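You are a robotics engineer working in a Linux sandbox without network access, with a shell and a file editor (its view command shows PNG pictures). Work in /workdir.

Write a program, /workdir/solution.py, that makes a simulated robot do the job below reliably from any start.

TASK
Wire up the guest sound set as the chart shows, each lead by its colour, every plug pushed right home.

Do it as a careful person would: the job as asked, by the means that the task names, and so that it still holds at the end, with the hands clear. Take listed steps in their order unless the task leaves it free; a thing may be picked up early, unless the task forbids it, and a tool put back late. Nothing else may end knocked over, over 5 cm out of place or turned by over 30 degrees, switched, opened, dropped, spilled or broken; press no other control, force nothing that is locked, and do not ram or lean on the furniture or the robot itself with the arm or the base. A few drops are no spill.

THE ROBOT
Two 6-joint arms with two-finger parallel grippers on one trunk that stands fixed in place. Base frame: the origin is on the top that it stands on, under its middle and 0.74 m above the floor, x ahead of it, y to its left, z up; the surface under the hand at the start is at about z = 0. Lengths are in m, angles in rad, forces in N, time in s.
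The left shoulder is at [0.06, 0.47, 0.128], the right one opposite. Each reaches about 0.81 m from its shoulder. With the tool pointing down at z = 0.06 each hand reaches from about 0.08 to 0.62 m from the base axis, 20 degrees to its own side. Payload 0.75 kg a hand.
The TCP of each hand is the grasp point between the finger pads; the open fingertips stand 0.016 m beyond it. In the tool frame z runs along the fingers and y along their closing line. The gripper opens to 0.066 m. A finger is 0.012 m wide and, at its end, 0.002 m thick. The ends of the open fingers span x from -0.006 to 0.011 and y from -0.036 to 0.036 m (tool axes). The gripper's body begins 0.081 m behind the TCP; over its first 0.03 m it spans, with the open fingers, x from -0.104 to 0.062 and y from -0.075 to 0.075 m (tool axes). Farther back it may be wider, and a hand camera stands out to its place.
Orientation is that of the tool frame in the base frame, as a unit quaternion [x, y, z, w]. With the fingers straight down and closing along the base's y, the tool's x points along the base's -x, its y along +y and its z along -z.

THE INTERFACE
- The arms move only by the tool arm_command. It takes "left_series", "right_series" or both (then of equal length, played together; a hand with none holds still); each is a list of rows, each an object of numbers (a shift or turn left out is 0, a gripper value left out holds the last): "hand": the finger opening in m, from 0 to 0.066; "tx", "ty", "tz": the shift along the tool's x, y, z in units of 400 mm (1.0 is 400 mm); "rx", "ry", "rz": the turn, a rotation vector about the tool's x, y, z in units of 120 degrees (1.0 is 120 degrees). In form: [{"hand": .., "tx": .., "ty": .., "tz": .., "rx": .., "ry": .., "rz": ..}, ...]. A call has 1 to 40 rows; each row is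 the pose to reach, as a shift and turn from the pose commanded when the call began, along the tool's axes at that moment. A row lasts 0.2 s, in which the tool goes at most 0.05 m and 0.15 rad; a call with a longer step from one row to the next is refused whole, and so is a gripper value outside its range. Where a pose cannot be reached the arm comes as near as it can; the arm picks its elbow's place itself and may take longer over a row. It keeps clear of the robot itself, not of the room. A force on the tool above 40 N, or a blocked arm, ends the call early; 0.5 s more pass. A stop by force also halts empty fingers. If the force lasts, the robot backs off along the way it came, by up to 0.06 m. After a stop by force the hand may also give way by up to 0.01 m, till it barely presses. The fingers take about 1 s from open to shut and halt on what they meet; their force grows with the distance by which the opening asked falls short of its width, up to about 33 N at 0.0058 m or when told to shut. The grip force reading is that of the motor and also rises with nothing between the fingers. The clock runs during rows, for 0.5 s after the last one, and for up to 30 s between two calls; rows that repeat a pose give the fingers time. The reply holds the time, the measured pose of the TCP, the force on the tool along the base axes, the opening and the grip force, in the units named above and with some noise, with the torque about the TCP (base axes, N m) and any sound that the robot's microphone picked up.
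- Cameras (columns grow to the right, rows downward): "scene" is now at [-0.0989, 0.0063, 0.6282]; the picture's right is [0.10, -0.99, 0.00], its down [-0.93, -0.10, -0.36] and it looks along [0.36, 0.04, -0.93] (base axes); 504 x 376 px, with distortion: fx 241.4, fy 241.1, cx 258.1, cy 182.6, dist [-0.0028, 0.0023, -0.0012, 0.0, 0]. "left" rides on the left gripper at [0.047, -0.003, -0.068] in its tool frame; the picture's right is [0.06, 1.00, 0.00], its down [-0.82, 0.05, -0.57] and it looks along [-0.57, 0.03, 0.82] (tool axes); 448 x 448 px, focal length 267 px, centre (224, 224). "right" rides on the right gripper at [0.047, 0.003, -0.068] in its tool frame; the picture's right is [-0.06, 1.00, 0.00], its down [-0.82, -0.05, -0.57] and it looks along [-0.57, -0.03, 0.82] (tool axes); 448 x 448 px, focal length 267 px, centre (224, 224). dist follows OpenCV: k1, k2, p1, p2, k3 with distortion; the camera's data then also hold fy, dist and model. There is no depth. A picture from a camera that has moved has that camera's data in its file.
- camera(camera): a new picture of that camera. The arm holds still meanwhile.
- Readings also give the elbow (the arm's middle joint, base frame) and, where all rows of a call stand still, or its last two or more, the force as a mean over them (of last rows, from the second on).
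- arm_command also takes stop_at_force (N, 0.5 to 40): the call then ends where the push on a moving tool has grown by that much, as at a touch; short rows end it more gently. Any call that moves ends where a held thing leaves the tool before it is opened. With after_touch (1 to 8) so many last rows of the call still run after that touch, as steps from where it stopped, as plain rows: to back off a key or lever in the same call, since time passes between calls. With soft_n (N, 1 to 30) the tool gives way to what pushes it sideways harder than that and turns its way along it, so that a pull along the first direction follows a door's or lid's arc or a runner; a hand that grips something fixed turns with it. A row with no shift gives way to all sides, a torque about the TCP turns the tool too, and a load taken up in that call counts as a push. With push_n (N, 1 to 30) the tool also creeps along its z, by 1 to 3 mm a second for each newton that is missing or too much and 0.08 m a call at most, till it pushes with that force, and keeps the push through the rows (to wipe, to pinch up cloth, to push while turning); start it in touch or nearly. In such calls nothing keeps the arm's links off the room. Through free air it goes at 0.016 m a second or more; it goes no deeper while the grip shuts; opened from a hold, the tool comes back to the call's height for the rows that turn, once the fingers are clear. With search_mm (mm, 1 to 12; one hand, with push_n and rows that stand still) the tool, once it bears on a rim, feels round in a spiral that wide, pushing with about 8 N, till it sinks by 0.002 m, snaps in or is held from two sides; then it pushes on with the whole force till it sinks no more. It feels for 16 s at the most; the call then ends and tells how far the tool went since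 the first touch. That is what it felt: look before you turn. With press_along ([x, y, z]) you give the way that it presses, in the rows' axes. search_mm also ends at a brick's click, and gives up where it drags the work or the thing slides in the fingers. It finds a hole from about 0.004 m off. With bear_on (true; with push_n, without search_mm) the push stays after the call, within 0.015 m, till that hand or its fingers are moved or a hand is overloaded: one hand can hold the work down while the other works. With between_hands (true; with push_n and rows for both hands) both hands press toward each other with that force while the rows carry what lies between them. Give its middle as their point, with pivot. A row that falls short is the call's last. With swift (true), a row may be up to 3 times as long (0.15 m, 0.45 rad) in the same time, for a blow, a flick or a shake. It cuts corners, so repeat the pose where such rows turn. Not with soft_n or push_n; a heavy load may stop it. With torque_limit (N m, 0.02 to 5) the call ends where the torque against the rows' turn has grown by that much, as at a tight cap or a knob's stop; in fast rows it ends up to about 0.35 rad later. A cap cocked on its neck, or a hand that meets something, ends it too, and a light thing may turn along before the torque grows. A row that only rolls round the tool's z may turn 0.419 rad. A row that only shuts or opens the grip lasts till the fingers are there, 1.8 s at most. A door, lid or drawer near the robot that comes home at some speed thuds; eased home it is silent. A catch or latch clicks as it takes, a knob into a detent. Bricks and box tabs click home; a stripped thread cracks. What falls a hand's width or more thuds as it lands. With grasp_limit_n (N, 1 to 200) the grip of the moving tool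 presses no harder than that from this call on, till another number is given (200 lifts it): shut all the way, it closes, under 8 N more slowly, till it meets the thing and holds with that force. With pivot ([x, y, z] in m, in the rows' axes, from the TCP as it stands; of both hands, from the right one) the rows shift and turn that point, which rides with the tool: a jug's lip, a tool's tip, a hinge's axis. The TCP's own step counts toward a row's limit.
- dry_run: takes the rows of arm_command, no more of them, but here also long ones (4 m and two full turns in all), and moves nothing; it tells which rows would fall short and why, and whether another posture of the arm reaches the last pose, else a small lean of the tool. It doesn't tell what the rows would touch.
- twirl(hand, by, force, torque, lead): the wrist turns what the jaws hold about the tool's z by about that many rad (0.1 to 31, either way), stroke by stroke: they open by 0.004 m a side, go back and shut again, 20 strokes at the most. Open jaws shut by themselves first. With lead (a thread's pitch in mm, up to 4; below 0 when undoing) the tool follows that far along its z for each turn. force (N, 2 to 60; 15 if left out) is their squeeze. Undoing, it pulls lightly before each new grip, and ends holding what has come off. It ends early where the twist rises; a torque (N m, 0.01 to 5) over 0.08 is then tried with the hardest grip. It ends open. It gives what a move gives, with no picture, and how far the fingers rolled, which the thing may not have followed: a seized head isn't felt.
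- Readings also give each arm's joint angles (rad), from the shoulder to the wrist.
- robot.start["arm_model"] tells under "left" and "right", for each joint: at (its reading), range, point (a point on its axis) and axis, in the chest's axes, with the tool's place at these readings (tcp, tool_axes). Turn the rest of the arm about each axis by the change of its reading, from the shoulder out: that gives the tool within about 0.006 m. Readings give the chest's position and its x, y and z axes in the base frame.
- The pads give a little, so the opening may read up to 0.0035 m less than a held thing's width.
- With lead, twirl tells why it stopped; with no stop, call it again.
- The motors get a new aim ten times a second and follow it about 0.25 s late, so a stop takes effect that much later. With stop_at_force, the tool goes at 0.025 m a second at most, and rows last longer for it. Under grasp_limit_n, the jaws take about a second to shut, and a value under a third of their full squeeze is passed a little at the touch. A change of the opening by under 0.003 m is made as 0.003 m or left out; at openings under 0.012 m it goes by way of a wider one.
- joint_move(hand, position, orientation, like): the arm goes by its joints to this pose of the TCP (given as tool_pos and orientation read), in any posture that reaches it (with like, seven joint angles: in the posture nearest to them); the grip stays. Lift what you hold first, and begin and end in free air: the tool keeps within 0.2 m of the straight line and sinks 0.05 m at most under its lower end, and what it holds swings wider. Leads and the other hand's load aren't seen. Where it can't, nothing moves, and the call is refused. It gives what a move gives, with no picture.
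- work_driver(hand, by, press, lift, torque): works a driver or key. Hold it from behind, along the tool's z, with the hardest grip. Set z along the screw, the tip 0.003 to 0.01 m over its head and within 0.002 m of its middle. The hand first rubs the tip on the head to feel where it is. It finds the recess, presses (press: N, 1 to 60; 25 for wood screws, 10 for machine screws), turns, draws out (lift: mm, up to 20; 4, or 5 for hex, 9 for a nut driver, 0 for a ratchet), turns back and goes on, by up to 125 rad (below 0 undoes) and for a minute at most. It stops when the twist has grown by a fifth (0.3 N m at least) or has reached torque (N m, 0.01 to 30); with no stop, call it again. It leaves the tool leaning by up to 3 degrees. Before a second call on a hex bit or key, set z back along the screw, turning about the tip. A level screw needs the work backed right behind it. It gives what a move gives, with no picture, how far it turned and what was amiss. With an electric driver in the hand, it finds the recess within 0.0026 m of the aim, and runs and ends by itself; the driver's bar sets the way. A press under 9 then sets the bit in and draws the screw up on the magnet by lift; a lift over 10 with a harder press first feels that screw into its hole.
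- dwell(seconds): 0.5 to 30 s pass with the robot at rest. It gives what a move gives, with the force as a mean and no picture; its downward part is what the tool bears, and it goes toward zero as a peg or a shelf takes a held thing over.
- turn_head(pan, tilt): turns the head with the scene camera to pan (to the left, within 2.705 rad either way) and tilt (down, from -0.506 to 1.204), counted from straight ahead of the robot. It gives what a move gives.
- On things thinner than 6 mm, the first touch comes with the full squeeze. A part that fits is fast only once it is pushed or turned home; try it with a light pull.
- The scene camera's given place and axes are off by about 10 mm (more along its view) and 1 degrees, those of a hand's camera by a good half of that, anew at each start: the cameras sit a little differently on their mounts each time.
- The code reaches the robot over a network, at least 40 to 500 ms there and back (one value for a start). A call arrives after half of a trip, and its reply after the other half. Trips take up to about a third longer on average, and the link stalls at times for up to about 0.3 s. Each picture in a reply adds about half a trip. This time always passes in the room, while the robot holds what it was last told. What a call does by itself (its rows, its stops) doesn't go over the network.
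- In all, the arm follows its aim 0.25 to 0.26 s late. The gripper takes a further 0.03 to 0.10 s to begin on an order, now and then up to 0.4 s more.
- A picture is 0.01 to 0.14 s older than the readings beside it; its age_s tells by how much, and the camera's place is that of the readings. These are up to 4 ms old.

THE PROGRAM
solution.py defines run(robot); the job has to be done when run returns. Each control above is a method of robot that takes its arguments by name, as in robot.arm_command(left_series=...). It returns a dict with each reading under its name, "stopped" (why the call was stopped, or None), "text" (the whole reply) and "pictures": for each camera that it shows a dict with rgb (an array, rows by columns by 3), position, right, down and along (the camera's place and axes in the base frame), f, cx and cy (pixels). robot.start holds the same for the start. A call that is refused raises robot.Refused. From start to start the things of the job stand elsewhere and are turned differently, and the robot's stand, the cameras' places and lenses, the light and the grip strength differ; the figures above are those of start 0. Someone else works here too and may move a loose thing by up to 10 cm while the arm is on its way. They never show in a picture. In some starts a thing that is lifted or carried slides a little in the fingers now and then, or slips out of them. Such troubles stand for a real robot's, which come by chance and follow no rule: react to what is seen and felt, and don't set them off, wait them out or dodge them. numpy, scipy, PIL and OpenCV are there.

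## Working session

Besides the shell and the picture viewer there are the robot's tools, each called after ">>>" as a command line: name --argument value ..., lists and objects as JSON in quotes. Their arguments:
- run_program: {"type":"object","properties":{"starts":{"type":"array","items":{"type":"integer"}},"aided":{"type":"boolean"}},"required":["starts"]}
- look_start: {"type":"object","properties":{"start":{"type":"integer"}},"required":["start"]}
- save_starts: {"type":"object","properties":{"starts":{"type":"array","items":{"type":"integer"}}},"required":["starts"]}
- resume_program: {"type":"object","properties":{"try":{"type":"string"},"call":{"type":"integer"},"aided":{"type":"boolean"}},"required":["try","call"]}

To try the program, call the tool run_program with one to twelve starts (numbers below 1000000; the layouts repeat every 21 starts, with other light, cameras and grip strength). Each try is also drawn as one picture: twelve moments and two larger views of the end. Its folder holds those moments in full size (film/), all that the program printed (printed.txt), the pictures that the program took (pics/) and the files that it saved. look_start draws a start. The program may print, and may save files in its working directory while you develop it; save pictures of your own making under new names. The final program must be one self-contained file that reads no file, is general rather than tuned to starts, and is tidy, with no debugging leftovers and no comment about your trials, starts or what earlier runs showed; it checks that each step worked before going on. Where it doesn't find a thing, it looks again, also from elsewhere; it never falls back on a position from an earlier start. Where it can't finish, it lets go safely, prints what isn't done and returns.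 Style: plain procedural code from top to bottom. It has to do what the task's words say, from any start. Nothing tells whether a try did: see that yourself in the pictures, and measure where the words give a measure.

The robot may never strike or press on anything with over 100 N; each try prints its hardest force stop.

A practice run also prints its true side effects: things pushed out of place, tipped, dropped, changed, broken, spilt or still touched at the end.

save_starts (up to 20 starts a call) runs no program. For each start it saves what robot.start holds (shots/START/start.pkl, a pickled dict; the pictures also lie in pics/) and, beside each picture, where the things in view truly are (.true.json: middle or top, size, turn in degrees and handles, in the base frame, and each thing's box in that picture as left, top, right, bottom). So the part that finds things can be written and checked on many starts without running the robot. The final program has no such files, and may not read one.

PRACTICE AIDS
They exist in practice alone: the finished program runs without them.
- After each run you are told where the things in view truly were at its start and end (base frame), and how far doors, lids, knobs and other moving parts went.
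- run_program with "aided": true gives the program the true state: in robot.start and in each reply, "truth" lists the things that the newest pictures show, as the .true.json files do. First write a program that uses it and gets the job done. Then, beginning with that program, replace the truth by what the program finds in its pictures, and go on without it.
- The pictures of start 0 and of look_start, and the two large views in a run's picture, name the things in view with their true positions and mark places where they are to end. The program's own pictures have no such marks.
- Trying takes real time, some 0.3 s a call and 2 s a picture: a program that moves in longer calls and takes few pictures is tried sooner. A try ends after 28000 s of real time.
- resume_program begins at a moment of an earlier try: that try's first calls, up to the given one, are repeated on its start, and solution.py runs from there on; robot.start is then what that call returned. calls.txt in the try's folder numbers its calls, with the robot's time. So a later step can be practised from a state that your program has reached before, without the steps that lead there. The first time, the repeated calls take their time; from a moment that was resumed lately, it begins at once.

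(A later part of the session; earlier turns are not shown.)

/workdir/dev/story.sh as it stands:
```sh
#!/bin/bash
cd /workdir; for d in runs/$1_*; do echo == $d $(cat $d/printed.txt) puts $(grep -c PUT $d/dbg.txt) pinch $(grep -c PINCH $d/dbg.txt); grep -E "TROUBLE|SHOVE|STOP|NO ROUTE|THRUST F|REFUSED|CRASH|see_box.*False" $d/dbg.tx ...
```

```bash
cd /workdir; cp final_056.py solution.py; dev/story.sh 060
```

```text
== runs/060_start970001 puts 1 pinch 0
== runs/060_start970002 puts 0 pinch 0
[303] see_box field recorder False ((30, 54), (0, 3), (0, 0)) 2.4 [ 324.7 -314.2   -2.7]
[305] SHOVE
[307] see_box field recorder False ((15, 17), (3, 3), (0, 0)) 1.4 [ 330.1 -323.5    1.3]
[320]   THRUST False
== runs/060_start970003 puts 1 pinch 0
[313] TROUBLE in connect the blue plug has no free way to the headphone amp
== runs/060_start970004 puts 2 pinch 0
[305] see_box field recorder False ((54, 66), (3, 3), (0, 0)) 1.8 [ 327.8 -320.6    1.5]
[318] STOP stopped in row 3 (right hand): the held thing left the tool; the commanded pose is now the measured one
[318] TROUBLE in grab the blue plug did not come up
[334] STOP stopped in row 3 (right hand): the force on the tool changed by as much as was asked; the commanded pose now l
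[347] TROUBLE in close_on the fingers missed the blue plug
== runs/060_start970005 puts 0 pinch 0
== runs/060_start970006 puts 3 pinch 0
[131]   THRUST False
[132] see_box jingle player False ((24, 33), (3, 5), (0, 0)) 1.1 [322.8 339.6  -0. ]
[134] TROUBLE in steer the yellow plug has slid in the fingers
== runs/060_start970007 puts 1 pinch 0
[118] see_box jingle player False ((17, 22), (6, 8), (0, 0)) 0.9 [323.3 334.4   0.1]
[118] see_box jingle player False ((16, 23), (6, 8), (0, 0)) 0.8 [323.3 334.4   0.1]
[118] TROUBLE in watch the jingle player is not where it was
== runs/060_start970008 puts 1 pinch 0
[112] TROUBLE in steer the yellow plug has slid in the fingers
== runs/060_start970009 puts 0 pinch 0
== runs/060_start970010 puts 1 pinch 0
[292]   THRUST False
[293] see_box audio interface False ((2, 16), (9, 12), (0, 0)) 1.5 [332.8   8.8   0.4]
== runs/060_start970011 puts 0 pinch 0
== runs/060_start970012 Not done: the yellow plug is not home in the audio interface's AUX socket. puts 3 pinch 0
[275] see_box mic preamp False ((17, 62), (4, 14), (0, 0)) 6.7 [325.1 197.   -1.1]
[277] see_box mic preamp False ((28, 64), (0, 14), (0, 0)) 3.3 [325.1 197.   -1.1]
[282] see_box mic preamp False ((55, 71), (0, 14), (0, 0)) 3.3 [231.2 210.5 -27.3]
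[284] see_box mic preamp False ((56, 70), (0, 17), (0, 0)) 3.2 [231.2 210.5 -27.3]
[284] TROUBLE in survey the mic preamp is not to be found
[288] see_box audio interface False ((23, 74), (11, 52), (5, 24)) 3.9 [322.1   4.3  -0.9]
[326] NO ROUTE
[326] NO ROUTE
[326] TROUBLE in seek no loose yellow plug is to be seen
[346] NO ROUTE
[346] NO ROUTE
[346] TROUBLE in seek no loose yellow plug is to be seen
[489] TROUBLE in grab the purple plug is not in the fingers
[537] see_box mic preamp False ((54, 70), (0, 15), (0, 0)) 2.6 [231.2 210.5 -27.3]
[539] see_box mic preamp False ((54, 71), (0, 15), (0, 0)) 1.9 [231.2 210.5 -27.3]
[544] see_box mic preamp False ((31, 70), (0, 14), (0, 0)) 2.8 [236.5 197.5 -10.9]
[546] see_box mic preamp False ((37, 70), (0, 16), (0, 0)) 2.0 [236.5 197.5 -10.9]
[546] TROUBLE in survey the mic preamp is not to be found
[550] see_box mic preamp False ((40, 66), (0, 13), (0, 0)) 3.4 [236.5 197.5 -10.9]
[552] see_box mic preamp False ((36, 71), (0, 14), (0, 0)) 2.5 [236.5 197.5 -10.9]
[557] see_box mic preamp False ((54, 71), (0, 14), (0, 0)) 4.6 [241.1 199.8 -14.2]
[559] see_box mic preamp False ((53, 71), (0, 15), (0, 0)) 3.2 [241.1 199.8 -14.2]
[559] TROUBLE in survey the mic preamp is not to be found
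[563] see_box mic preamp False ((43, 65), (0, 15), (0, 0)) 3.1 [241.1 199.8 -14.2]
[565] see_box mic preamp False ((46, 71), (0, 14), (0, 0)) 3.7 [241.1 199.8 -14.2]
[570] see_box mic preamp False ((30, 70), (0, 16), (0, 0)) 4.0 [242.  198.5  -3.9]
[572] see_box mic preamp False ((31, 70), (1, 18), (0, 0)) 3.1 [242.  198.5  -3.9]
[572] TROUBLE in survey the mic preamp is not to be found
[576] SHOVE
[593] STOP stopped in row 2 (left hand): the arm was blocked; the commanded pose is now the measured one
[594]   THRUST False
[617] NO ROUTE
[617] NO ROUTE
[617] TROUBLE in seek no loose yellow plug is to be seen
[624] see_box jingle player False ((48, 59), (1, 18), (0, 0)) 2.0 [328.1 332.6  -0.3]
[640] NO ROUTE
[640] NO ROUTE
[640] TROUBLE in seek no loose yellow plug is to be seen
[661] NO ROUTE
[661] NO ROUTE
[661] TROUBLE in seek no loose yellow plug is to be seen
[675] SHOVE
[677] see_box jingle player False ((13, 22), (6, 20), (0, 0)) 2.6 [332.2 335.3  -1.1]
[692]   THRUST False
[698] see_box mic preamp False ((33, 71), (8, 19), (0, 0)) 2.8 [242.  198.5  -3.9]
[700] see_box mic preamp False ((28, 70), (3, 17), (0, 0)) 2.8 [242.  198.5  -3.9]
[705] see_box mic preamp False ((34, 71), (5, 17), (0, 0)) 5.1 [240.1 201.7  -6.6]
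[707] see_box mic preamp False ((26, 48), (9, 20), (0, 0)) 4.1 [240.1 201.7  -6.6]
[707] TROUBLE in survey the mic preamp is not to be found
[711] see_box mic preamp False ((25, 70), (0, 16), (0, 0)) 3.7 [240.1 201.7  -6.6]
[713] see_box mic preamp False ((42, 70), (0, 14), (0, 0)) 3.0 [240.1 201.7  -6.6]
[718] see_box mic preamp False ((30, 71), (7, 17), (0, 0)) 4.7 [240.8 196.2  -6.4]
[720] see_box mic preamp False ((48, 70), (0, 16), (0, 0)) 3.7 [240.8 196.2  -6.4]
[720] TROUBLE in survey the mic preamp is not to be found
[724] see_box mic preamp False ((32, 71), (0, 16), (0, 0)) 3.1 [240.8 196.2  -6.4]
[726] see_box mic preamp False ((46, 70), (0, 13), (0, 0)) 3.4 [240.8 196.2  -6.4]
[731] see_box mic preamp False ((33, 70), (0, 16), (0, 0)) 4.8 [236.2 202.3  -7.4]
[733] see_box mic preamp False ((40, 71), (0, 16), (0, 0)) 2.5 [236.2 202.3  -7.4]
[733] TROUBLE in survey the mic preamp is not to be found
[756] NO ROUTE
[756] NO ROUTE
[756] TROUBLE in seek no loose yellow plug is to be seen
[777] NO ROUTE
[777] NO ROUTE
[777] TROUBLE in seek no loose yellow plug is to be seen
[798] NO ROUTE
[798] NO ROUTE
[798] TROUBLE in seek no loose yellow plug is to be seen
[814] see_box mic preamp False ((27, 70), (4, 19), (0, 0)) 2.9 [236.2 202.3  -7.4]
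[816] see_box mic preamp False ((38, 70), (0, 14), (0, 0)) 2.9 [236.2 202.3  -7.4]
[821] see_box mic preamp False ((23, 70), (0, 14), (0, 0)) 1.2 [242.  198.9  -4.5]
[823] see_box mic preamp False ((30, 70), (8, 20), (0, 0)) 3.8 [242.  198.9  -4.5]
[823] TROUBLE in survey the mic preamp is not to be found
[827] see_box mic preamp False ((31, 70), (0, 17), (0, 0)) 4.0 [242.  198.9  -4.5]
[829] see_box mic preamp False ((26, 71), (3, 17), (0, 0)) 2.8 [242.  198.9  -4.5]
[834] see_box mic preamp False ((52, 71), (0, 14), (0, 0)) 3.2 [231.8 214.1 -30.9]
[836] see_box mic preamp False ((55, 71), (0, 15), (0, 0)) 2.6 [231.8 214.1 -30.9]
[836] TROUBLE in survey the mic preamp is not to be found
[840] see_box mic preamp False ((54, 71), (0, 16), (0, 0)) 1.8 [231.8 214.1 -30.9]
[842] see_box mic preamp False ((58, 71), (0, 14), (0, 0)) 2.6 [231.8 214.1 -30.9]
[847] see_box mic preamp False ((29, 70), (0, 16), (0, 0)) 3.8 [239.5 195.7  -5.7]
[849] see_box mic preamp False ((31, 70), (2, 20), (0, 0)) 3.4 [239.5 195.7  -5.7]
[849] TROUBLE in survey the mic preamp is not to be found
[871] NO ROUTE
[871] NO ROUTE
[871] TROUBLE in seek no loose yellow plug is to be seen
[892] NO ROUTE
[892] NO ROUTE
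[892] TROUBLE in seek no loose yellow plug is to be seen
[913] NO ROUTE
[913] NO ROUTE
[913] TROUBLE in seek no loose yellow plug is to be seen
[929] see_box mic preamp False ((30, 70), (8, 19), (0, 0)) 3.1 [239.5 195.7  -5.7]
[931] see_box mic preamp False ((43, 70), (0, 14), (0, 0)) 3.3 [239.5 195.7  -5.7]
[936] see_box mic preamp False ((56, 71), (0, 14), (0, 0)) 4.7 [241.5 195.8 -14.7]
[938] see_box mic preamp False ((55, 70), (0, 14), (0, 0)) 2.9 [241.5 195.8 -14.7]
[938] TROUBLE in survey the mic preamp is not to be found
[942] see_box mic preamp False ((47, 71), (0, 14), (0, 0)) 3.2 [241.5 195.8 -14.7]
[944] see_box mic preamp False ((55, 71), (0, 14), (0, 0)) 3.4 [241.5 195.8 -14.7]
[949] see_box mic preamp False ((25, 70), (4, 16), (0, 0)) 4.4 [241.8 198.9  -4.9]
[951] see_box mic preamp False ((28, 71), (9, 20), (0, 0)) 3.8 [241.8 198.9  -4.9]
[951] TROUBLE in survey the mic preamp is not to be found
[955] see_box mic preamp False ((35, 71), (0, 16), (0, 0)) 3.3 [241.8 198.9  -4.9]
[957] see_box mic preamp False ((39, 71), (0, 14), (0, 0)) 3.7 [241.8 198.9  -4.9]
[962] see_box mic preamp False ((54, 71), (0, 15), (0, 0)) 2.8 [231.8 214.3 -31.2]
[964] see_box mic preamp False ((57, 71), (0, 15), (0, 0)) 2.5 [231.8 214.3 -31.2]
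[964] TROUBLE in survey the mic preamp is not to be found
[986] NO ROUTE
[986] NO ROUTE
[986] TROUBLE in seek no loose yellow plug is to be seen
[1006] NO ROUTE
[1006] NO ROUTE
[1006] TROUBLE in seek no loose yellow plug is to be seen
[1026] NO ROUTE
[1026] NO ROUTE
[1026] TROUBLE in seek no loose yellow plug is to be seen
```

```bash
cd /workdir; ls src dev; wc -l src/*.py; ls runs | tail -20; ls runs/060_start970012 | head -30
```

```text
dev:
an1.py
an2.py
an3.py
an4.py
base.py
boxcal.py
c.py
col1.py
devsrc.py
ed.py
err1.py
fing.py
fing2.py
fing3.py
full.py
full_shove.py
kin.py
ld.py
lint.py
logger.py
mk.sh
mont.py
mounts.pkl
only.py
plugcal.py
pnp0.py
poses.pkl
r.py
r_heads.py
r_hook.py
r_read.py
r_shove.py
rect0.py
replay.py
show.py
small.py
small2.py
stiff.py
stiff2.py
story.sh
sum.sh
t_bias.py
t_box.py
t_chart.py
t_dep.py
t_hook.py
t_hook2.py
t_ik.py
t_lag.py
t_mount.py
t_mount2.py
t_moved.py
t_offset.py
t_plug.py
t_scene.py
t_scene2.py
t_shoves.py
t_slide.py
t_usb.py
v1.py
v2.py
x1.py
x10.py
x11.py
x12.py
x13.py
x2.py
x3.py
x4.py
x5.py
x6.py
x6a.py
x7.py
x8.py
x9.py
x_common.py

src:
00_head.py
10_motion.py
20_edges.py
30_fingers.py
40_world.py
50_plugs.py
55_scene.py
57_chart.py
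60_room.py
70_boxes.py
80_pick.py
85_insert.py
90_job.py
   63 src/00_head.py
  234 src/10_motion.py
  182 src/20_edges.py
   42 src/30_fingers.py
  102 src/40_world.py
  135 src/50_plugs.py
   57 src/55_scene.py
   56 src/57_chart.py
  131 src/60_room.py
   99 src/70_boxes.py
  278 src/80_pick.py
  158 src/85_insert.py
   71 src/90_job.py
 1608 total
056_start960014
056_start960015
056_start960016
057_start960006
057_start960010
057_start960012
058_start960010
059_start960010
060_start970001
060_start970002
060_start970003
060_start970004
060_start970005
060_start970006
060_start970007
060_start970008
060_start970009
060_start970010
060_start970011
060_start970012
calls.txt
dbg.txt
film
film.png
log.pkl
pics
printed.txt
solution.py
```

```bash
cd /workdir; wc -l runs/060_start970012/dbg.txt; head -c 14000 runs/060_start970012/dbg.txt
```

```text
843 runs/060_start970012/dbg.txt
[6]  lines [(-76, 0.31), (-2, 0.31), (-76, 0.32), (0, 0.39), (118, 0.33), (69, 0.28), (100, 0.22), (68, 0.29)]
[6] CHART [('yellow', 'jingl', 'OUT', 'l'), ('red', 'mic p', 'OUT', 'l'), ('red', 'audio', 'MIC', 'l'), ('yellow', 'audio', 'AUX', 'l'), ('purple', 'field', 'USB', 'r'), ('blue', 'headp', 'IN', 'r'), ('blue', 'audio', 'PHONES', 'r'), ('purple', 'audio', 'USB', 'r')]
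[10] see_box mic preamp True ((59, 64), (28, 28), (12, 12)) 1.5 [316.2 203.   -5.8]
[12] see_box audio interface True ((44, 56), (56, 56), (24, 24)) 1.4 [324.5   6.5  -1.5]
[14] see_box jingle player True ((57, 63), (17, 28), (12, 12)) 1.6 [287.1 323.5   4.9]
[14] SEAT mic preamp
[16]     push 0 (array([295.2, 202.9,  36.6]), array([-2.7,  4. ,  0. ]))
[17]     push 0 (array([301.8, 201.5,  35.9]), array([-4.5,  4.3,  0.5]))
[18]     push 1 (array([305.1, 199.7,  36.1]), array([-8.1,  3.5,  0.9]))
[19]     push 2 (array([310.1, 201.3,  36.6]), array([-6.7,  3.2,  1. ]))
[20]     push 3 (array([315.8, 200.5,  38.3]), array([-9.4,  3.5, -0.1]))
[21]     push 4 (array([318.1, 200.7,  36.6]), array([-12.5,   4. ,   0.5]))
[22]     push 6 (array([318.1, 199.3,  36.1]), array([-15.5,   4.2,   0.6]))
[23]     push 9 (array([318.1, 197.5,  35.8]), array([-19.7,   1.8,   1.6]))
[24]     back [ 1.1 -1.1 -2.2] [ 2.  0. -2. -7.  0.  7.]
[24]   relaxed [ 1.1 -1.1 -2.2] [ 2.  0. -2. -7.  0.  7.] [317.4 198.6  34.9]
[27] see_box mic preamp True ((59, 74), (28, 28), (12, 12)) 1.2 [323.8 198.4  -1.2]
[27] SEAT audio interface
[29]     push 0 (array([309.9,   4.8,  43.1]), array([-2.9,  6.1,  1. ]))
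[30]     push 0 (array([314.2,   1.5,  42.1]), array([-4.4,  6.6,  0.5]))
[31]     push 1 (array([314.3,   0.8,  40.6]), array([-8.7,  7.5,  0.3]))
[32]     push 4 (array([314. ,  -0.1,  41.2]), array([-12.4,   7.5,   0.5]))
[33]     push 8 (array([315. ,  -1. ,  41.7]), array([-14.6,   4.7,   1.4]))
[34]     push 10 (array([315. ,  -1.8,  41.8]), array([-17.6,   4. ,   0.7]))
[35]     push 13 (array([315.4,  -1.9,  42.4]), array([-20.7,   6.5,   0.6]))
[36]     push 16 (array([314.4,  -2.1,  42.4]), array([-23.1,   3.7,   1.8]))
[37] STOP stopped in row 2 (left hand): the arm was blocked (hand on something outside); the commanded pose is now the m
[37]     push 19 (array([315. ,  -1.4,  41.7]), array([-0.7,  1.6, -0.3]))
[38]     back [-0.7  1.7 -0.8] [0. 0. 0. 0. 0. 0.]
[38]   relaxed [-0.7  1.7 -0.8] [0. 0. 0. 0. 0. 0.] [315.   -1.4  41.7]
[41] see_box audio interface True ((54, 66), (56, 56), (24, 24)) 0.8 [321.5   4.8  -1.1]
[41] SEAT jingle player
[43]     push 0 (array([269.9, 323.6,  39.7]), array([-3.8,  2.4,  0.3]))
[44]     push 0 (array([277.2, 323.4,  40.1]), array([-2.9,  1.1,  0.3]))
[45]     push 0 (array([280.6, 323.2,  37.1]), array([-8.5,  1.8, -0.9]))
[46]     push 2 (array([285.4, 322.5,  38.1]), array([-8.1,  1.7,  0.4]))
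[47]     push 3 (array([291.8, 323.7,  38.5]), array([-8.8,  2. ,  0.8]))
[48]     push 4 (array([299.2, 322.2,  39.6]), array([-9.7,  1.9,  0.9]))
[49]     push 4 (array([307.6, 322.3,  39.9]), array([-7.6,  2.6,  1.2]))
[50]     push 4 (array([314.7, 322.8,  39.1]), array([-9.6,  3.2,  0.6]))
[51]     push 4 (array([319.2, 321.8,  38.5]), array([-14.4,   2.2,  -0.4]))
[52]     push 6 (array([319.6, 321. ,  35.3]), array([-18.1,   1.5,  -1.3]))
[53]     push 9 (array([319.9, 320.5,  35.1]), array([-21.4,   2.1,   0.1]))
[54]     push 11 (array([319.6, 320.5,  34.8]), array([-25.3,   0.7,   2.6]))
[55]     back [ 1.7 -2.6 -1.7] [ 0.  1. -2.  2.  3. -2.]
[55]   relaxed [ 1.7 -2.6 -1.7] [ 0.  1. -2.  2.  3. -2.] [319.5 320.5  34.7]
[58] see_box jingle player True ((65, 68), (20, 28), (12, 12)) 1.7 [324.6 328.2  -0.8]
[63] see_box headphone amp True ((56, 60), (28, 28), (12, 12)) 2.5 [ 306.4 -175.8   -1.5]
[65] see_box field recorder True ((65, 70), (28, 28), (16, 16)) 1.4 [ 317.  -313.8   -0.7]
[65] SEAT headphone amp
[67]     push 0 (array([ 291.7, -177.8,   40.5]), array([-2.3, -4.9,  0.6]))
[68]     push 0 (array([ 296.4, -176.6,   38.5]), array([-5.5, -3.7,  0.1]))
[69]     push 1 (array([ 300.9, -176.4,   38.3]), array([-8.5, -4.6,  0.3]))
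[70]     push 3 (array([ 305.8, -176.7,   38.1]), array([-8.4, -4.4,  0.6]))
[71]     push 4 (array([ 310.1, -176.4,   37.5]), array([-10.9,  -4.4,   1.4]))
[72]     push 5 (array([ 310.2, -173.9,   36.4]), array([-14.7,  -5.4,   0.7]))
[73]     push 8 (array([ 310.4, -174.6,   36. ]), array([-18.5,  -4.6,   0.1]))
[74]     push 11 (array([ 310.8, -173.9,   36.2]), array([-21.9,  -5.3,   1.1]))
[75]     back [-1.   2.3  0.3] [ 0. -2.  1. -5.  9. -2.]
[75]   relaxed [-1.   2.3  0.3] [ 0. -2.  1. -5.  9. -2.] [ 310.4 -171.8   35.5]
[78] see_box headphone amp True ((69, 74), (28, 28), (12, 12)) 0.7 [ 317.3 -175.6   -0.9]
[78] SEAT field recorder
[80]     push 0 (array([ 302.2, -312.3,   40.4]), array([-3.1, -1.8,  0.5]))
[81]     push 0 (array([ 309.3, -312.3,   39.8]), array([-4.5, -1.4,  0.6]))
[82]     push 0 (array([ 310.2, -312.3,   36.6]), array([-12.4,  -2.8,   0.5]))
[83]     push 3 (array([ 310.6, -312.1,   36.2]), array([-18.1,  -2.3,   3.1]))
[84]     push 6 (array([ 310.9, -311.2,   36.3]), array([-20.8,  -1.5,   4.2]))
[85]     push 9 (array([ 311. , -311.6,   36.2]), array([-23.3,  -2.1,   1. ]))
[86]     push 12 (array([ 310.8, -311.3,   35.7]), array([-28. ,  -2.2,   4.4]))
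[87]     back [-0.2 -1.4 -1.6] [-5. -2.  2.  0. -5.  1.]
[87]   relaxed [-0.2 -1.4 -1.6] [-5. -2.  2.  0. -5.  1.] [ 310.2 -310.6   35.6]
[90] see_box field recorder True ((67, 80), (28, 28), (16, 16)) 0.5 [ 317.2 -311.8   -0.4]
[91] CONNECT yellow jingle player
[93] see_box jingle player True ((66, 68), (15, 28), (12, 12)) 1.8 [324.8 329.1  -0.5]
[93] INSPECT yellow jingle player False out 3.0 (3, 66) [] []
[95]  find [('1.19', '[132.8 160.9   5.9] h-112 p0'), ('1.17', '[171.8 144.4   5.9] h-112 p0'), ('0.71', '[152.9 217.8   5.9] h75 p0'), ('0.68', '[191.9 201.3   5.9] h75 p0')]
[95]   lying [130.2 161.    0.9] h-117 p-2 (66, 66)
[95]   lying [169.1 142.4   1.2] h-116 p-2 (66, 66)
[95] SEEK yellow jingle player [169.1 142.4   1.2] h-116 p-2
[95]  find []
[95]   grasp firm st -19 gap 26 tilt 15 lean 0 floor 0.3 turn 0 cords 0
[97]   lying [171.6 144.1   3.9] h-116 p2 (66, 66)
[97]   grasp firm st -19 gap 26 tilt 15 lean 0 floor 0.3 turn 0 cords 0
[99]   lying [172.4 144.6   4.4] h-116 p3 (65, 65)
[100]   settled [-0.6 -0.1  1.6] [ 1.6  2.7 11.8]
[101]   closed st -17.5 dep 2.7 tilt 12.5 yaw 0.0 roll 0.0 gap 10.8
[103]   HELD st -17.4 dep 3.2 tilt 12.3 yaw 0.9 roll 0.0 gap 10.8 True
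[106]   watch tip [-27.1   1.2  -1.5] [ 0.4  1.3 -0.6] st -16.8 dep 3.7 tilt 13.1 yaw 0.1 roll 0.0 gap 10.8 (39, 39) ((9, 11), (28, 28), (12, 12)) F [1.  0.4 2.1]
[108]   watch tip [-15.  -0.  -1.] [-0.2  0.5  0. ] st -16.5 dep 3.9 tilt 13.4 yaw 0.1 roll 0.0 gap 10.8 (40, 40) ((7, 10), (27, 27), (12, 12)) F [-2.3  1.  -0.5]
[110]   watch tip [-9.1  0.1 -1.1] [ 0.2  1.2 -0.5] st -16.2 dep 4.2 tilt 14.2 yaw 0.1 roll 0.0 gap 10.8 (37, 37) ((4, 9), (21, 21), (12, 12)) F [-3.6  1.5 -1.2]
[112]   watch tip [-4.4  0.6 -0.4] [ 0.1 -1.1  0.2] st -16.4 dep 4.0 tilt 13.1 yaw 0.2 roll 0.0 gap 10.8 (40, 40) ((7, 10), (10, 10), (7, 7)) F [-0.5  1.1  2.1]
[113]     push 0 tip [-1.4 -2.3  1.9] pad [-2.4  1.7] rot [-0.3 -0.3  0.1] F [-3.8  1.8 -0.1]
[114]     push 0 tip [ 1.2 -3.1  1.6] pad [-3.2  1.6] rot [-0.3 -0.2  0. ] F [-4.6  2.1  0.1]
[115]     push 0 tip [ 1.9 -2.   0.6] pad [-2.   0.6] rot [-0.2  0.1  0.1] F [-7.7  1.8 -0.2]
[116]     push 2 tip [ 3.5  0.2 -0.7] pad [-0.1 -0.5] rot [-0.   0.3  0.5] F [-6.4  2.7 -1.5]
[117]     push 3 tip [ 5.1  0.3 -0.8] pad [ 0.2 -0.6] rot [0.1 0.3 0.1] F [-8.5  2.3 -2. ]
[118]     push 4 tip [ 8.2  0.1 -0.6] pad [-0.1 -0.5] rot [-0.2  0.1  0.2] F [-7.5  2.5 -3.1]
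[119]     push 4 tip [ 8.7 -0.2 -0.1] pad [-0.3  0. ] rot [-0.1  0.3  0.1] F [-11.3   3.2  -2. ]
[120]     push 6 tip [ 9.1 -0.5  0.1] pad [-0.5  0.2] rot [-0.1  0.3  0. ] F [-14.1   2.6  -1.4]
[121]     push 9 tip [ 9.8 -0.1 -0.5] pad [-0.1 -0.4] rot [0.  0.3 0.1] F [-16.3   4.5   0.6]
[122]     push 11 tip [10.3 -0.3 -0.3] pad [-0.3 -0.1] rot [-0.   0.3 -0.1] F [-18.6   3.4   0.3]
[123]     push 13 tip [10.4  0.3 -0.9] pad [ 0.4 -0.7] rot [ 0.1  0.4 -0.2] F [-22.3   4.5  -0.3]
[124]     push 16 tip [11.7 -0.2 -0.1] pad [-0. -0.] rot [ 0.   0.2 -0.3] F [-22.5   2.5  -1.1]
[125] HEARD snap
[125]     push 17 tip [15.5 -0.4  0.4] pad [-0.2  0.2] rot [-0.1 -0.4 -0.3] F [-23.3   3.2  -3.5]
[126]     back [ 1.8 -0.4 -3.7] [ 2.  0. -1. -4.  0.  7.]
[126]   relaxed [ 1.8 -0.4 -3.7] [ 2.  0. -1. -4.  0.  7.] [312.2 328.8  43.3]
[126]   THRUST True
[130] see_box jingle player True ((60, 62), (2, 18), (0, 0)) 1.6 [325.2 328.7  -1.4]
[130] INSPECT yellow jingle player True out -0.4 (66, 66) [] []
[130] CONNECT red mic preamp
[132] see_box mic preamp True ((60, 74), (28, 28), (12, 12)) 1.0 [324.9 197.   -1.5]
[132] INSPECT red mic preamp False out 9.4 (3, 66) [] []
[134]  find [('1.20', '[227.3 171.8   6.9] h-112 p0'), ('1.06', '[279.8 164.3   6.9] h-112 p0'), ('0.59', '[247.4 228.6   6.9] h75 p0'), ('0.57', '[346.  255.5   6.9] h165 p0')]
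[134]   lying [226.6 169.1   0.1] h-114 p-1 (66, 66)
[134]   lying [282.2 163.1   1.5] h-113 p-1 (49, 49)
[134] SEEK red mic preamp [282.2 163.1   1.5] h-113 p-1
[134]  find [('1.22', '[173.9 242.5   5.9] h-90 p0')]
[134]   grasp firm st -19 gap 20 tilt 15 lean 18 floor 0.3 turn 0 cords 0
[136]   lying [284.2 165.    6.9] h-113 p1 (66, 66)
[136]   grasp firm st -15 gap 20 tilt 15 lean 18 floor 0.3 turn 0 cords 44
[138]   lying [284.2 166.5   6.7] h-113 p1 (55, 55)
[141]   settled [-0.2  1.2  0.2] [-3.1  5.9  2.4]
[142]   closed st -15.7 dep 1.3 tilt 13.6 yaw 0.0 roll 0.0 gap 12.6
[144]   HELD st -16.2 dep 1.6 tilt 12.7 yaw 0.9 roll -0.0 gap 12.6 False
[148] PUT DOWN [254.4 113.3   7.9]
[151] see_box jingle player True ((55, 58), (0, 18), (0, 0)) 0.5 [325.4 328.8  -1.3]
[153]  find [('1.21', '[248.6 135.2   6.9] h-105 p0'), ('1.20', '[239.6 201.2   6.9] h-105 p0'), ('0.64', '[260.5 194.6   6.9] h83 p0'), ('0.63', '[333.6 271.3   6.9] h45 p0')]
[153]   lying [251.3 133.1   0.3] h-101 p-3 (66, 66)
[153]   lying [240.  198.2   0.8] h-104 p-1 (66, 66)
[153] SEEK red mic preamp [251.3 133.1   0.3] h-101 p-3
[153]   grasp firm st -19 gap 28 tilt 15 lean 0 floor 0.3 turn 0 cords 0
[155]   lying [253.1 135.6   5.5] h-102 p1 (66, 66)
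[155]   grasp firm st -19 gap 28 tilt 15 lean 0 floor 0.3 turn 0 cords 102
[157]   lying [253.7 136.8   5.5] h-102 p1 (62, 62)
[159]   settled [ 0.3  0.5 -0.2] [-1.8  4.5  2.4]
[160]   closed st -18.3 dep 5.4 tilt 13.8 yaw 0.0 roll 0.0 gap 12.6
[162]   HELD st -17.8 dep 4.8 tilt 13.2 yaw 0.1 roll 0.0 gap 12.6 True
[165]   watch tip [-23.2   0.7   2.2] [-0.6  0.  -0.5] st -17.2 dep 5.2 tilt 13.5 yaw -0.4 roll 0.0 gap 12.6 (34, 34) ((7, 13), (23, 23), (12, 12)) F [ 0.5 -1.2  1.8]
[167]   watch tip [-13.7   1.5  -1.2] [-0.2  0.1 -0.4] st -17.2 dep 5.3 tilt 13.4 yaw -0.4 roll 0.0 gap 12.6 (34, 34) ((8, 13), (24, 24), (12, 12)) F [-2.1  4.  -0.1]
[169]   watch tip [-6.9 -1.   0.2] [-0.4 -0.3 -0.6] st -17.2 dep 5.3 tilt 13.1 yaw -0.4 roll 0.1 gap 12.6 (34, 34) ((7, 12), (23, 23), (6, 6)) F [-1.7  3.9 -0.8]
[171]   watch tip [-3.4 -1.4  0.2] [-0.5  0.1 -0.6] st -17.1 dep 5.5 tilt 13.5 yaw -0.4 roll 0.1 gap 12.6 (34, 34) ((7, 12), (23, 23), (6, 6)) F [-3.1  3.8  0.2]
[173]   watch tip [-1.1 -0.7  2.4] [-0.9 -0.2 -0.4] st -17.1 dep 5.5 tilt 13.4 yaw -0.3 roll 0.1 gap 12.6 (34, 34) ((6, 11), (24, 24), (0, 0)) F [ 2.3 -3.6 -2.1]
[176]   watch tip [-9.4  0.8 -1.3] [0.4 0.8 0. ] st -16.8 dep 5.8 tilt 14.2 yaw -0.2 roll 0.1 gap 12.6 (34, 34) ((7, 12), (23, 23), (9, 9)) F [-3.   3.4  0.4]
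[178]   watch tip [-3.   0.1  0.4] [-0.4 -0.2  0.2] st -16.9 dep 5.8 tilt 14.1 yaw -0.3 roll 0.1 gap 12.6 (34, 34) ((6, 11), (24, 24), (3, 3)) F [-2.6  2.8  0. ]
[179]     push 0 tip [-2.6 -0.5  0.7] pad [-0.3  0.6] rot [-0.4 -0.  -0.2] F [-3.2  3.7 -0.4]
[180]     push 2 tip [ 1.9 -0.3  1.9] pad [-0.1  1.5] rot [-0.6 -0.5 -0.2] F [-2.2  3.7  0.3]
[181]     push 0 tip [ 2.7 -1.3  0.5] pad [-1.2  0.3] rot [-0.6 -0.3 -0.1] F [-3.1  3.2  0.6]
[182]     push 2 tip [ 5.7 -0.1  0.3] pad [-0.   0.2] rot [-0.6 -0.2 -0.1] F [-3.9  2.9 -1. ]
[183]     push 2 tip [ 8.1 -0.1  0.3] pad [-0.1  0.1] rot [-0.5 -0.3 -0.1] F [-4.6  3.2 -1.4]
[184]     push 2 tip [10.2 -0.   0.1] pad [ 0.2 -0.1] rot [-0.5 -0.3 -0.3] F [-3.4  2.9 -1.5]
[185]     push 2 tip [11.9 -0.8  0.4] pad [-0.5  0.2] rot [-0.4 -0.2 -0.4] F [-5.8  5.  -0.7]
[186]     push 3 tip [13.2 -0.8  0.8] pad [-0.4  0.7] rot [-0.5 -0.1 -0.5] F [-8.4  5.7  1.3]
[187]     push 5 tip [16.  -0.5  0.5] pad [-0.3  0.5] rot [-0.3 -0.1 -0.2] F [-7.3  3.6 -0.9]
[188]     push 4 tip [18.8 -0.7  0.3] pad [-0.7  0.2] rot [-0.3 -0.1  0. ] F [-7.9  6.2  1.7]
[189]     push 4 tip [19.2 -0.2 -0.1] pad [-0.1 -0.1] rot [-0.2 -0.1 -0.1] F [-8.5  5.1  2.2]
[190]     push 6 tip [19.5 -0.7  0.2] pad [-0.4  0.1] rot [-0.2 -0.1 -0.4] F [-10.7   4.8   0.1]
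[191]     push 9 tip [20.  -1.2 -0. ] pad [-0.7 -0.1] rot [-0.1 -0.1 -0.6] F [-14.    5.2  -0.1]
[192]     push 11 tip [20.6 -0.9  0. ] pad [-0.4 -0.1] rot [-0.1 -0.1 -0.6] F [-15.9   3.4   1.2]
[193]     push 14 tip [25.1 -0.6  0.3] pad [-0.  -0.3] rot [-0.5 -0.7 -0.7] F [-13.8   2.7  -2.9]
[194]     push 11 tip [28.6 -0.8  0.2] pad [-0.3 -0.4] rot [-0.4 -0.7 -0.6] F [-13.6   2.7  -1.3]
[195] HEARD snap
[195]     push 10 tip [31.6 -0.6  0.8] pad [-0.2  0.2] rot [-0.3 -0.7 -0.5] F [-15.1   7.4   0.3]
[196]     push 12 tip [31.4 -1.  -0.2] pad [-0.3 -0.4] rot [ 0.  -0.2 -0.8] F [-20.7   7.4   0.1]
[197]     back [ 0.7 -0.8 -1.1] [0. 0. 0. 0. 0. 1.]
[197]   relaxed [ 0.7 -0.8 -1.1] [0. 0. 0. 0. 0. 1.] [311.4 196.7  41.2]
[197]   THRUST True
[201] see_box mic preamp True ((54, 71), (14, 14), (0, 0)) 1.1 [325.  196.7  -1.6]
[201] INSPECT red mic preamp True out -0.7 (64, 64) [] []
[201] CONNECT red audio interface
[203] see_box audio interface True ((51, 63), (46, 46), (12, 12)) 0.8 [322.5   4.5  -1.4]
[203] INSPECT red audio interface False out 11.7 (4, 66) [] []
[205] see_box mic
```

```bash
cd /workdir; grep -n "" runs/060_start970012/dbg.txt | sed -n '178,300p' | grep -v "push [0-9]* tip" | cut -c1-260
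```

```text
178:[207]   grasp firm st -23 gap 28 tilt 15 lean 0 floor 0.3 turn 0 cords 0
179:[209]   lying [259.9 188.3   5.5] h-53 p2 (66, 66)
180:[209]   grasp firm st -19 gap 28 tilt 15 lean 0 floor 0.3 turn 0 cords 309
181:[211]   lying [259.6 188.9   6.3] h-53 p2 (64, 64)
182:[212]   settled [ 0.1 -0.4 -0. ] [ 1.  -0.7  3.8]
183:[213]   closed st -17.4 dep 5.3 tilt 12.9 yaw 0.0 roll 0.0 gap 12.6
184:[215]   HELD st -17.4 dep 5.4 tilt 12.3 yaw -0.2 roll 0.0 gap 12.6 True
185:[217]   watch tip [-23.    4.2   1.9] [0.3 0.1 0.5] st -17.1 dep 5.6 tilt 12.6 yaw -0.6 roll 0.0 gap 12.6 (33, 36) ((8, 14), (24, 24), (12, 12)) F [-0.9  5.5  1.1]
186:[219]   watch tip [-12.9   2.6  -1.7] [0.7 0.7 0.6] st -17.0 dep 5.6 tilt 12.7 yaw -0.5 roll 0.0 gap 12.6 (33, 36) ((8, 12), (24, 24), (12, 12)) F [-4.8 12.  -0.2]
187:[221]   watch tip [-6.8  1.1 -0.2] [ 0.5 -0.8 -0.1] st -17.1 dep 5.7 tilt 11.9 yaw -0.4 roll 0.1 gap 12.6 (33, 36) ((8, 13), (24, 24), (7, 7)) F [-4.6 14.1  0.3]
188:[223]   watch tip [-5.  -1.3 -0.2] [-0.1  0.4  0.1] st -17.1 dep 5.6 tilt 12.2 yaw -0.5 roll 0.0 gap 12.6 (33, 36) ((7, 12), (24, 24), (7, 7)) F [-4.4 13.3 -0.2]
189:[225]   watch tip [-3.9 -1.2 -1.7] [-0.3  0.5 -0.1] st -17.0 dep 5.7 tilt 12.2 yaw -0.4 roll 0.0 gap 12.6 (32, 36) ((7, 13), (24, 24), (7, 7)) F [ 0.7 -1.  -1.2]
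190:[227]   watch tip [-2.8 -0.4 -1.6] [-0.4  0.8 -0.2] st -16.9 dep 5.8 tilt 12.5 yaw -0.4 roll 0.0 gap 12.6 (33, 36) ((10, 14), (24, 24), (5, 5)) F [ 2.  -3.1 -0.6]
191:[229]   watch tip [-2.2  0.2  1.4] [-0.1 -0.2  0.3] st -17.0 dep 5.8 tilt 12.2 yaw -0.4 roll 0.0 gap 12.6 (33, 36) ((8, 15), (23, 23), (0, 0)) F [-2.7  9.7 -0.4]
208:[246] HEARD snap
211:[248]     back [-3.3  8.  -2.6] [ 0.  0.  0. -1. -2.  0.]
212:[248]   relaxed [-3.3  8.  -2.6] [ 0.  0.  0. -1. -2.  0.] [309.7  34.7  41.8]
213:[248]   THRUST True
214:[252] see_box audio interface True ((56, 66), (45, 45), (8, 8)) 1.5 [322.3   4.5  -1.2]
215:[252] INSPECT red audio interface True out -0.3 (66, 66) [] []
216:[252] CONNECT yellow audio interface
217:[254] see_box audio interface True ((58, 67), (35, 35), (12, 12)) 1.1 [322.1   4.5  -0.9]
218:[254] INSPECT yellow audio interface False out 11.2 (5, 66) [] []
219:[256] see_box jingle player True ((66, 66), (0, 18), (0, 0)) 0.7 [325.6 329.   -0.9]
220:[258]  find [('1.06', '[315.4  44.7   5.9] h-8 p0'), ('0.70', '[255.6  53.1   5.9] h172 p0'), ('0.66', '[240.  214.8   5.9] h-97 p0'), ('0.63', '[273.2 336.5   5.9] h67 p0')]
221:[258]   lying [311.8  42.7   2.1] h-7 p-2 (60, 67)
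222:[258] SEEK yellow audio interface [311.8  42.7   2.1] h-7 p-2
223:[258]   grasp MOVE st -54 gap 20 tilt 15 lean 0 floor 0.3 turn 0 cords 0
224:[260]   lying [313.8  46.4   0.3] h-5 p-5 (43, 54)
225:[260]   grasp MOVE st -54 gap 12 tilt 15 lean 0 floor 0.3 turn 0 cords 2382
226:[262]   lying [311.1  46.5   0.9] h-6 p-6 (43, 58)
227:[265]   settled [-0.3 -0.4  1.1] [-0.5 -0.3 10.4]
228:[266]   closed st -52.7 dep 3.2 tilt 20.3 yaw 0.0 roll 0.0 gap 4.1
229:[267]   HELD st -52.7 dep 3.2 tilt 20.3 yaw 0.0 roll 0.0 gap 3.5 False
230:[271] PUT DOWN [261.2  30.9  12.8]
231:[273] see_box jingle player True ((56, 56), (1, 18), (0, 0)) 0.5 [325.6 329.   -0.9]
232:[275] see_box mic preamp False ((17, 62), (4, 14), (0, 0)) 6.7 [325.1 197.   -1.1]
233:[277] see_box mic preamp False ((28, 64), (0, 14), (0, 0)) 3.3 [325.1 197.   -1.1]
234:[282] see_box mic preamp False ((55, 71), (0, 14), (0, 0)) 3.3 [231.2 210.5 -27.3]
235:[284] see_box mic preamp False ((56, 70), (0, 17), (0, 0)) 3.2 [231.2 210.5 -27.3]
236:[284] TROUBLE in survey the mic preamp is not to be found
237:[284] RECOVER the mic preamp is not to be found
238:[286] CONNECT yellow audio interface
239:[288] see_box audio interface False ((23, 74), (11, 52), (5, 24)) 3.9 [322.1   4.3  -0.9]
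240:[290] see_box audio interface True ((51, 74), (49, 70), (24, 24)) 5.3 [297.6   4.9  -1.5]
241:[290] INSPECT yellow audio interface False out 8.6 (7, 66) [] []
242:[290] SEAT audio interface
243:[292]     push 0 (array([285. ,   4.6,  60. ]), array([-2.7,  7.6,  0.5]))
244:[293]     push 0 (array([285.7,   0.9,  60.2]), array([-5.6,  6.9,  1.5]))
245:[294]     push 3 (array([285.6,  -0.1,  60.7]), array([-8.9,  5.7,  0.7]))
246:[295]     push 6 (array([285.6,  -0.2,  59.7]), array([-10.2,   4.5,   0.8]))
247:[296]     push 9 (array([291.8,   0.7,  61.2]), array([-12.2,   3.9,   1.2]))
248:[297]     push 9 (array([292.5,  -0.3,  62.4]), array([-14.8,   6.8,   1.9]))
249:[298]     push 12 (array([312.5,   6.8,  65.4]), array([-12.9,   4.1,   1.5]))
250:[299]     push 8 (array([313.6,   0.6,  62.6]), array([-13.9,   7.3,   1.5]))
251:[300]     push 10 (array([321.6,   3.4,  61.6]), array([-15. ,   6.9,   1.4]))
252:[301]     push 10 (array([321. ,  -0.3,  61.5]), array([-17.5,   6.9,   1. ]))
253:[302]     push 13 (array([321. ,  -1.4,  62.4]), array([-21. ,   7.3,   0.5]))
254:[303]     push 16 (array([321.3,  -2.7,  63.1]), array([-22.9,   1.6,   2. ]))
255:[304] STOP stopped in row 2 (left hand): the arm was blocked (hand on something outside); the commanded pose is now the m
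256:[304]     push 19 (array([321.1,  -1.8,  62.4]), array([-0.2,  2.9, -1.4]))
257:[305]     back [-0.5  1.7  0. ] [0. 0. 0. 0. 0. 0.]
258:[305]   relaxed [-0.5  1.7  0. ] [0. 0. 0. 0. 0. 0.] [321.1  -1.8  62.4]
259:[308] see_box audio interface True ((48, 63), (41, 41), (12, 12)) 2.9 [330.1  -1.3  -1.5]
260:[310] see_box audio interface True ((55, 66), (35, 35), (12, 12)) 1.4 [330.3  -1.7  -1.7]
261:[310] INSPECT yellow audio interface False out 3.3 (4, 66) [] []
262:[312] see_box jingle player True ((65, 77), (1, 18), (0, 0)) 4.0 [327.1 329.3  -0.5]
263:[314]  find [('0.66', '[238.1 223.1   5.9] h-105 p0'), ('0.64', '[259.4 301.6   5.9] h75 p0'), ('0.62', '[276.2 330.9   5.9] h67 p0')]
264:[317]  find [('0.84', '[241.1 238.1   5.9] h-105 p0'), ('0.69', '[257.9 301.5   5.9] h75 p0'), ('0.60', '[273.2 329.4   5.9] h67 p0'), ('0.60', '[211.5 194.7   5.9] h-15 p0')]
265:[317]   lying None (23, 66)
266:[317]   lying None (26, 66)
267:[319]  find [('0.59', '[174.9 206.7   5.9] h23 p0'), ('0.58', '[194.1  84.    5.9] h-52 p0')]
268:[322]  find []
269:[326]  find [('0.64', '[231.8 262.4   5.9] h-112 p0'), ('0.63', '[251.9 322.2   5.9] h75 p0'), ('0.61', '[270.2 354.6   5.9] h67 p0'), ('0.59', '[155.1 198.7   5.9] h172 p0')]
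270:[326] NO ROUTE
271:[326] NO ROUTE
272:[326] TROUBLE in seek no loose yellow plug is to be seen
273:[326] RECOVER no loose yellow plug is to be seen
274:[328] CONNECT yellow audio interface
275:[330] see_box audio interface True ((59, 68), (35, 35), (12, 12)) 1.3 [325.2  -0.1  -1.2]
276:[330] INSPECT yellow audio interface False out 11.2 (6, 66) [] []
277:[332] see_box jingle player True ((64, 73), (0, 18), (0, 0)) 2.9 [327.7 329.5  -0.4]
278:[334]  find [('0.65', '[238.1 219.9   5.9] h-105 p0'), ('0.64', '[251.5 283.7   5.9] h83 p0'), ('0.63', '[274.7 327.7   5.9] h67 p0')]
279:[337]  find [('0.89', '[239.6 238.5   5.9] h-105 p0'), ('0.68', '[251.5 297.9   5.9] h83 p0'), ('0.60', '[290.  354.5   5.9] h60 p0'), ('0.60', '[211.5 195.1   5.9] h-15 p0')]
280:[337]   lying None (21, 66)
281:[337]   lying None (13, 66)
282:[339]  find [('0.63', '[173.4 207.6   5.9] h23 p0'), ('0.57', '[160.9 120.9   5.9] h135 p0'), ('0.56', '[126.8 184.2   5.9] h113 p0')]
283:[342]  find []
284:[346]  find [('0.62', '[282.6 364.7   5.9] h52 p0'), ('0.62', '[251.9 331.2   5.9] h75 p0'), ('0.61', '[230.3 266.9   5.9] h-112 p0'), ('0.60', '[204.4 191.8   5.9] h-8 p0')]
285:[346] NO ROUTE
286:[346] NO ROUTE
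287:[346] TROUBLE in seek no loose yellow plug is to be seen
288:[346] RECOVER no loose yellow plug is to be seen
289:[348] CONNECT purple field recorder
290:[351] see_box field recorder True ((67, 71), (28, 28), (16, 16)) 0.5 [ 317.4 -311.8   -0.4]
291:[351] INSPECT purple field recorder False out 4.5 (0, 62) [] []
292:[353]  find [('1.26', '[137.9 -73.6   5.6] h75 p0'), ('1.12', '[ 95.5 -59.7   5.6] h83 p0'), ('0.58', '[ 127.5 -132.9    5.6] h-97 p0')]
293:[353]   lying [137.8 -73.6   3.8] h74 p0 (61, 61)
294:[353]   lying [ 97.6 -62.5   4.5] h74 p1 (41, 41)
295:[353] SEEK purple field recorder [137.8 -73.6   3.8] h74 p0
296:[353]  find []
297:[353]   grasp firm st -19 gap 32 tilt 15 lean 0 floor 0.3 turn 0 cords 0
298:[355]   lying [134.  -77.7   5.1] h73 p0 (62, 62)
299:[355]   grasp firm st -19 gap 32 tilt 15 lean 0 floor 0.3 turn 0 cords 0
300:[357]   lying [134.2 -78.3   5.5] h73 p0 (62, 62)
```

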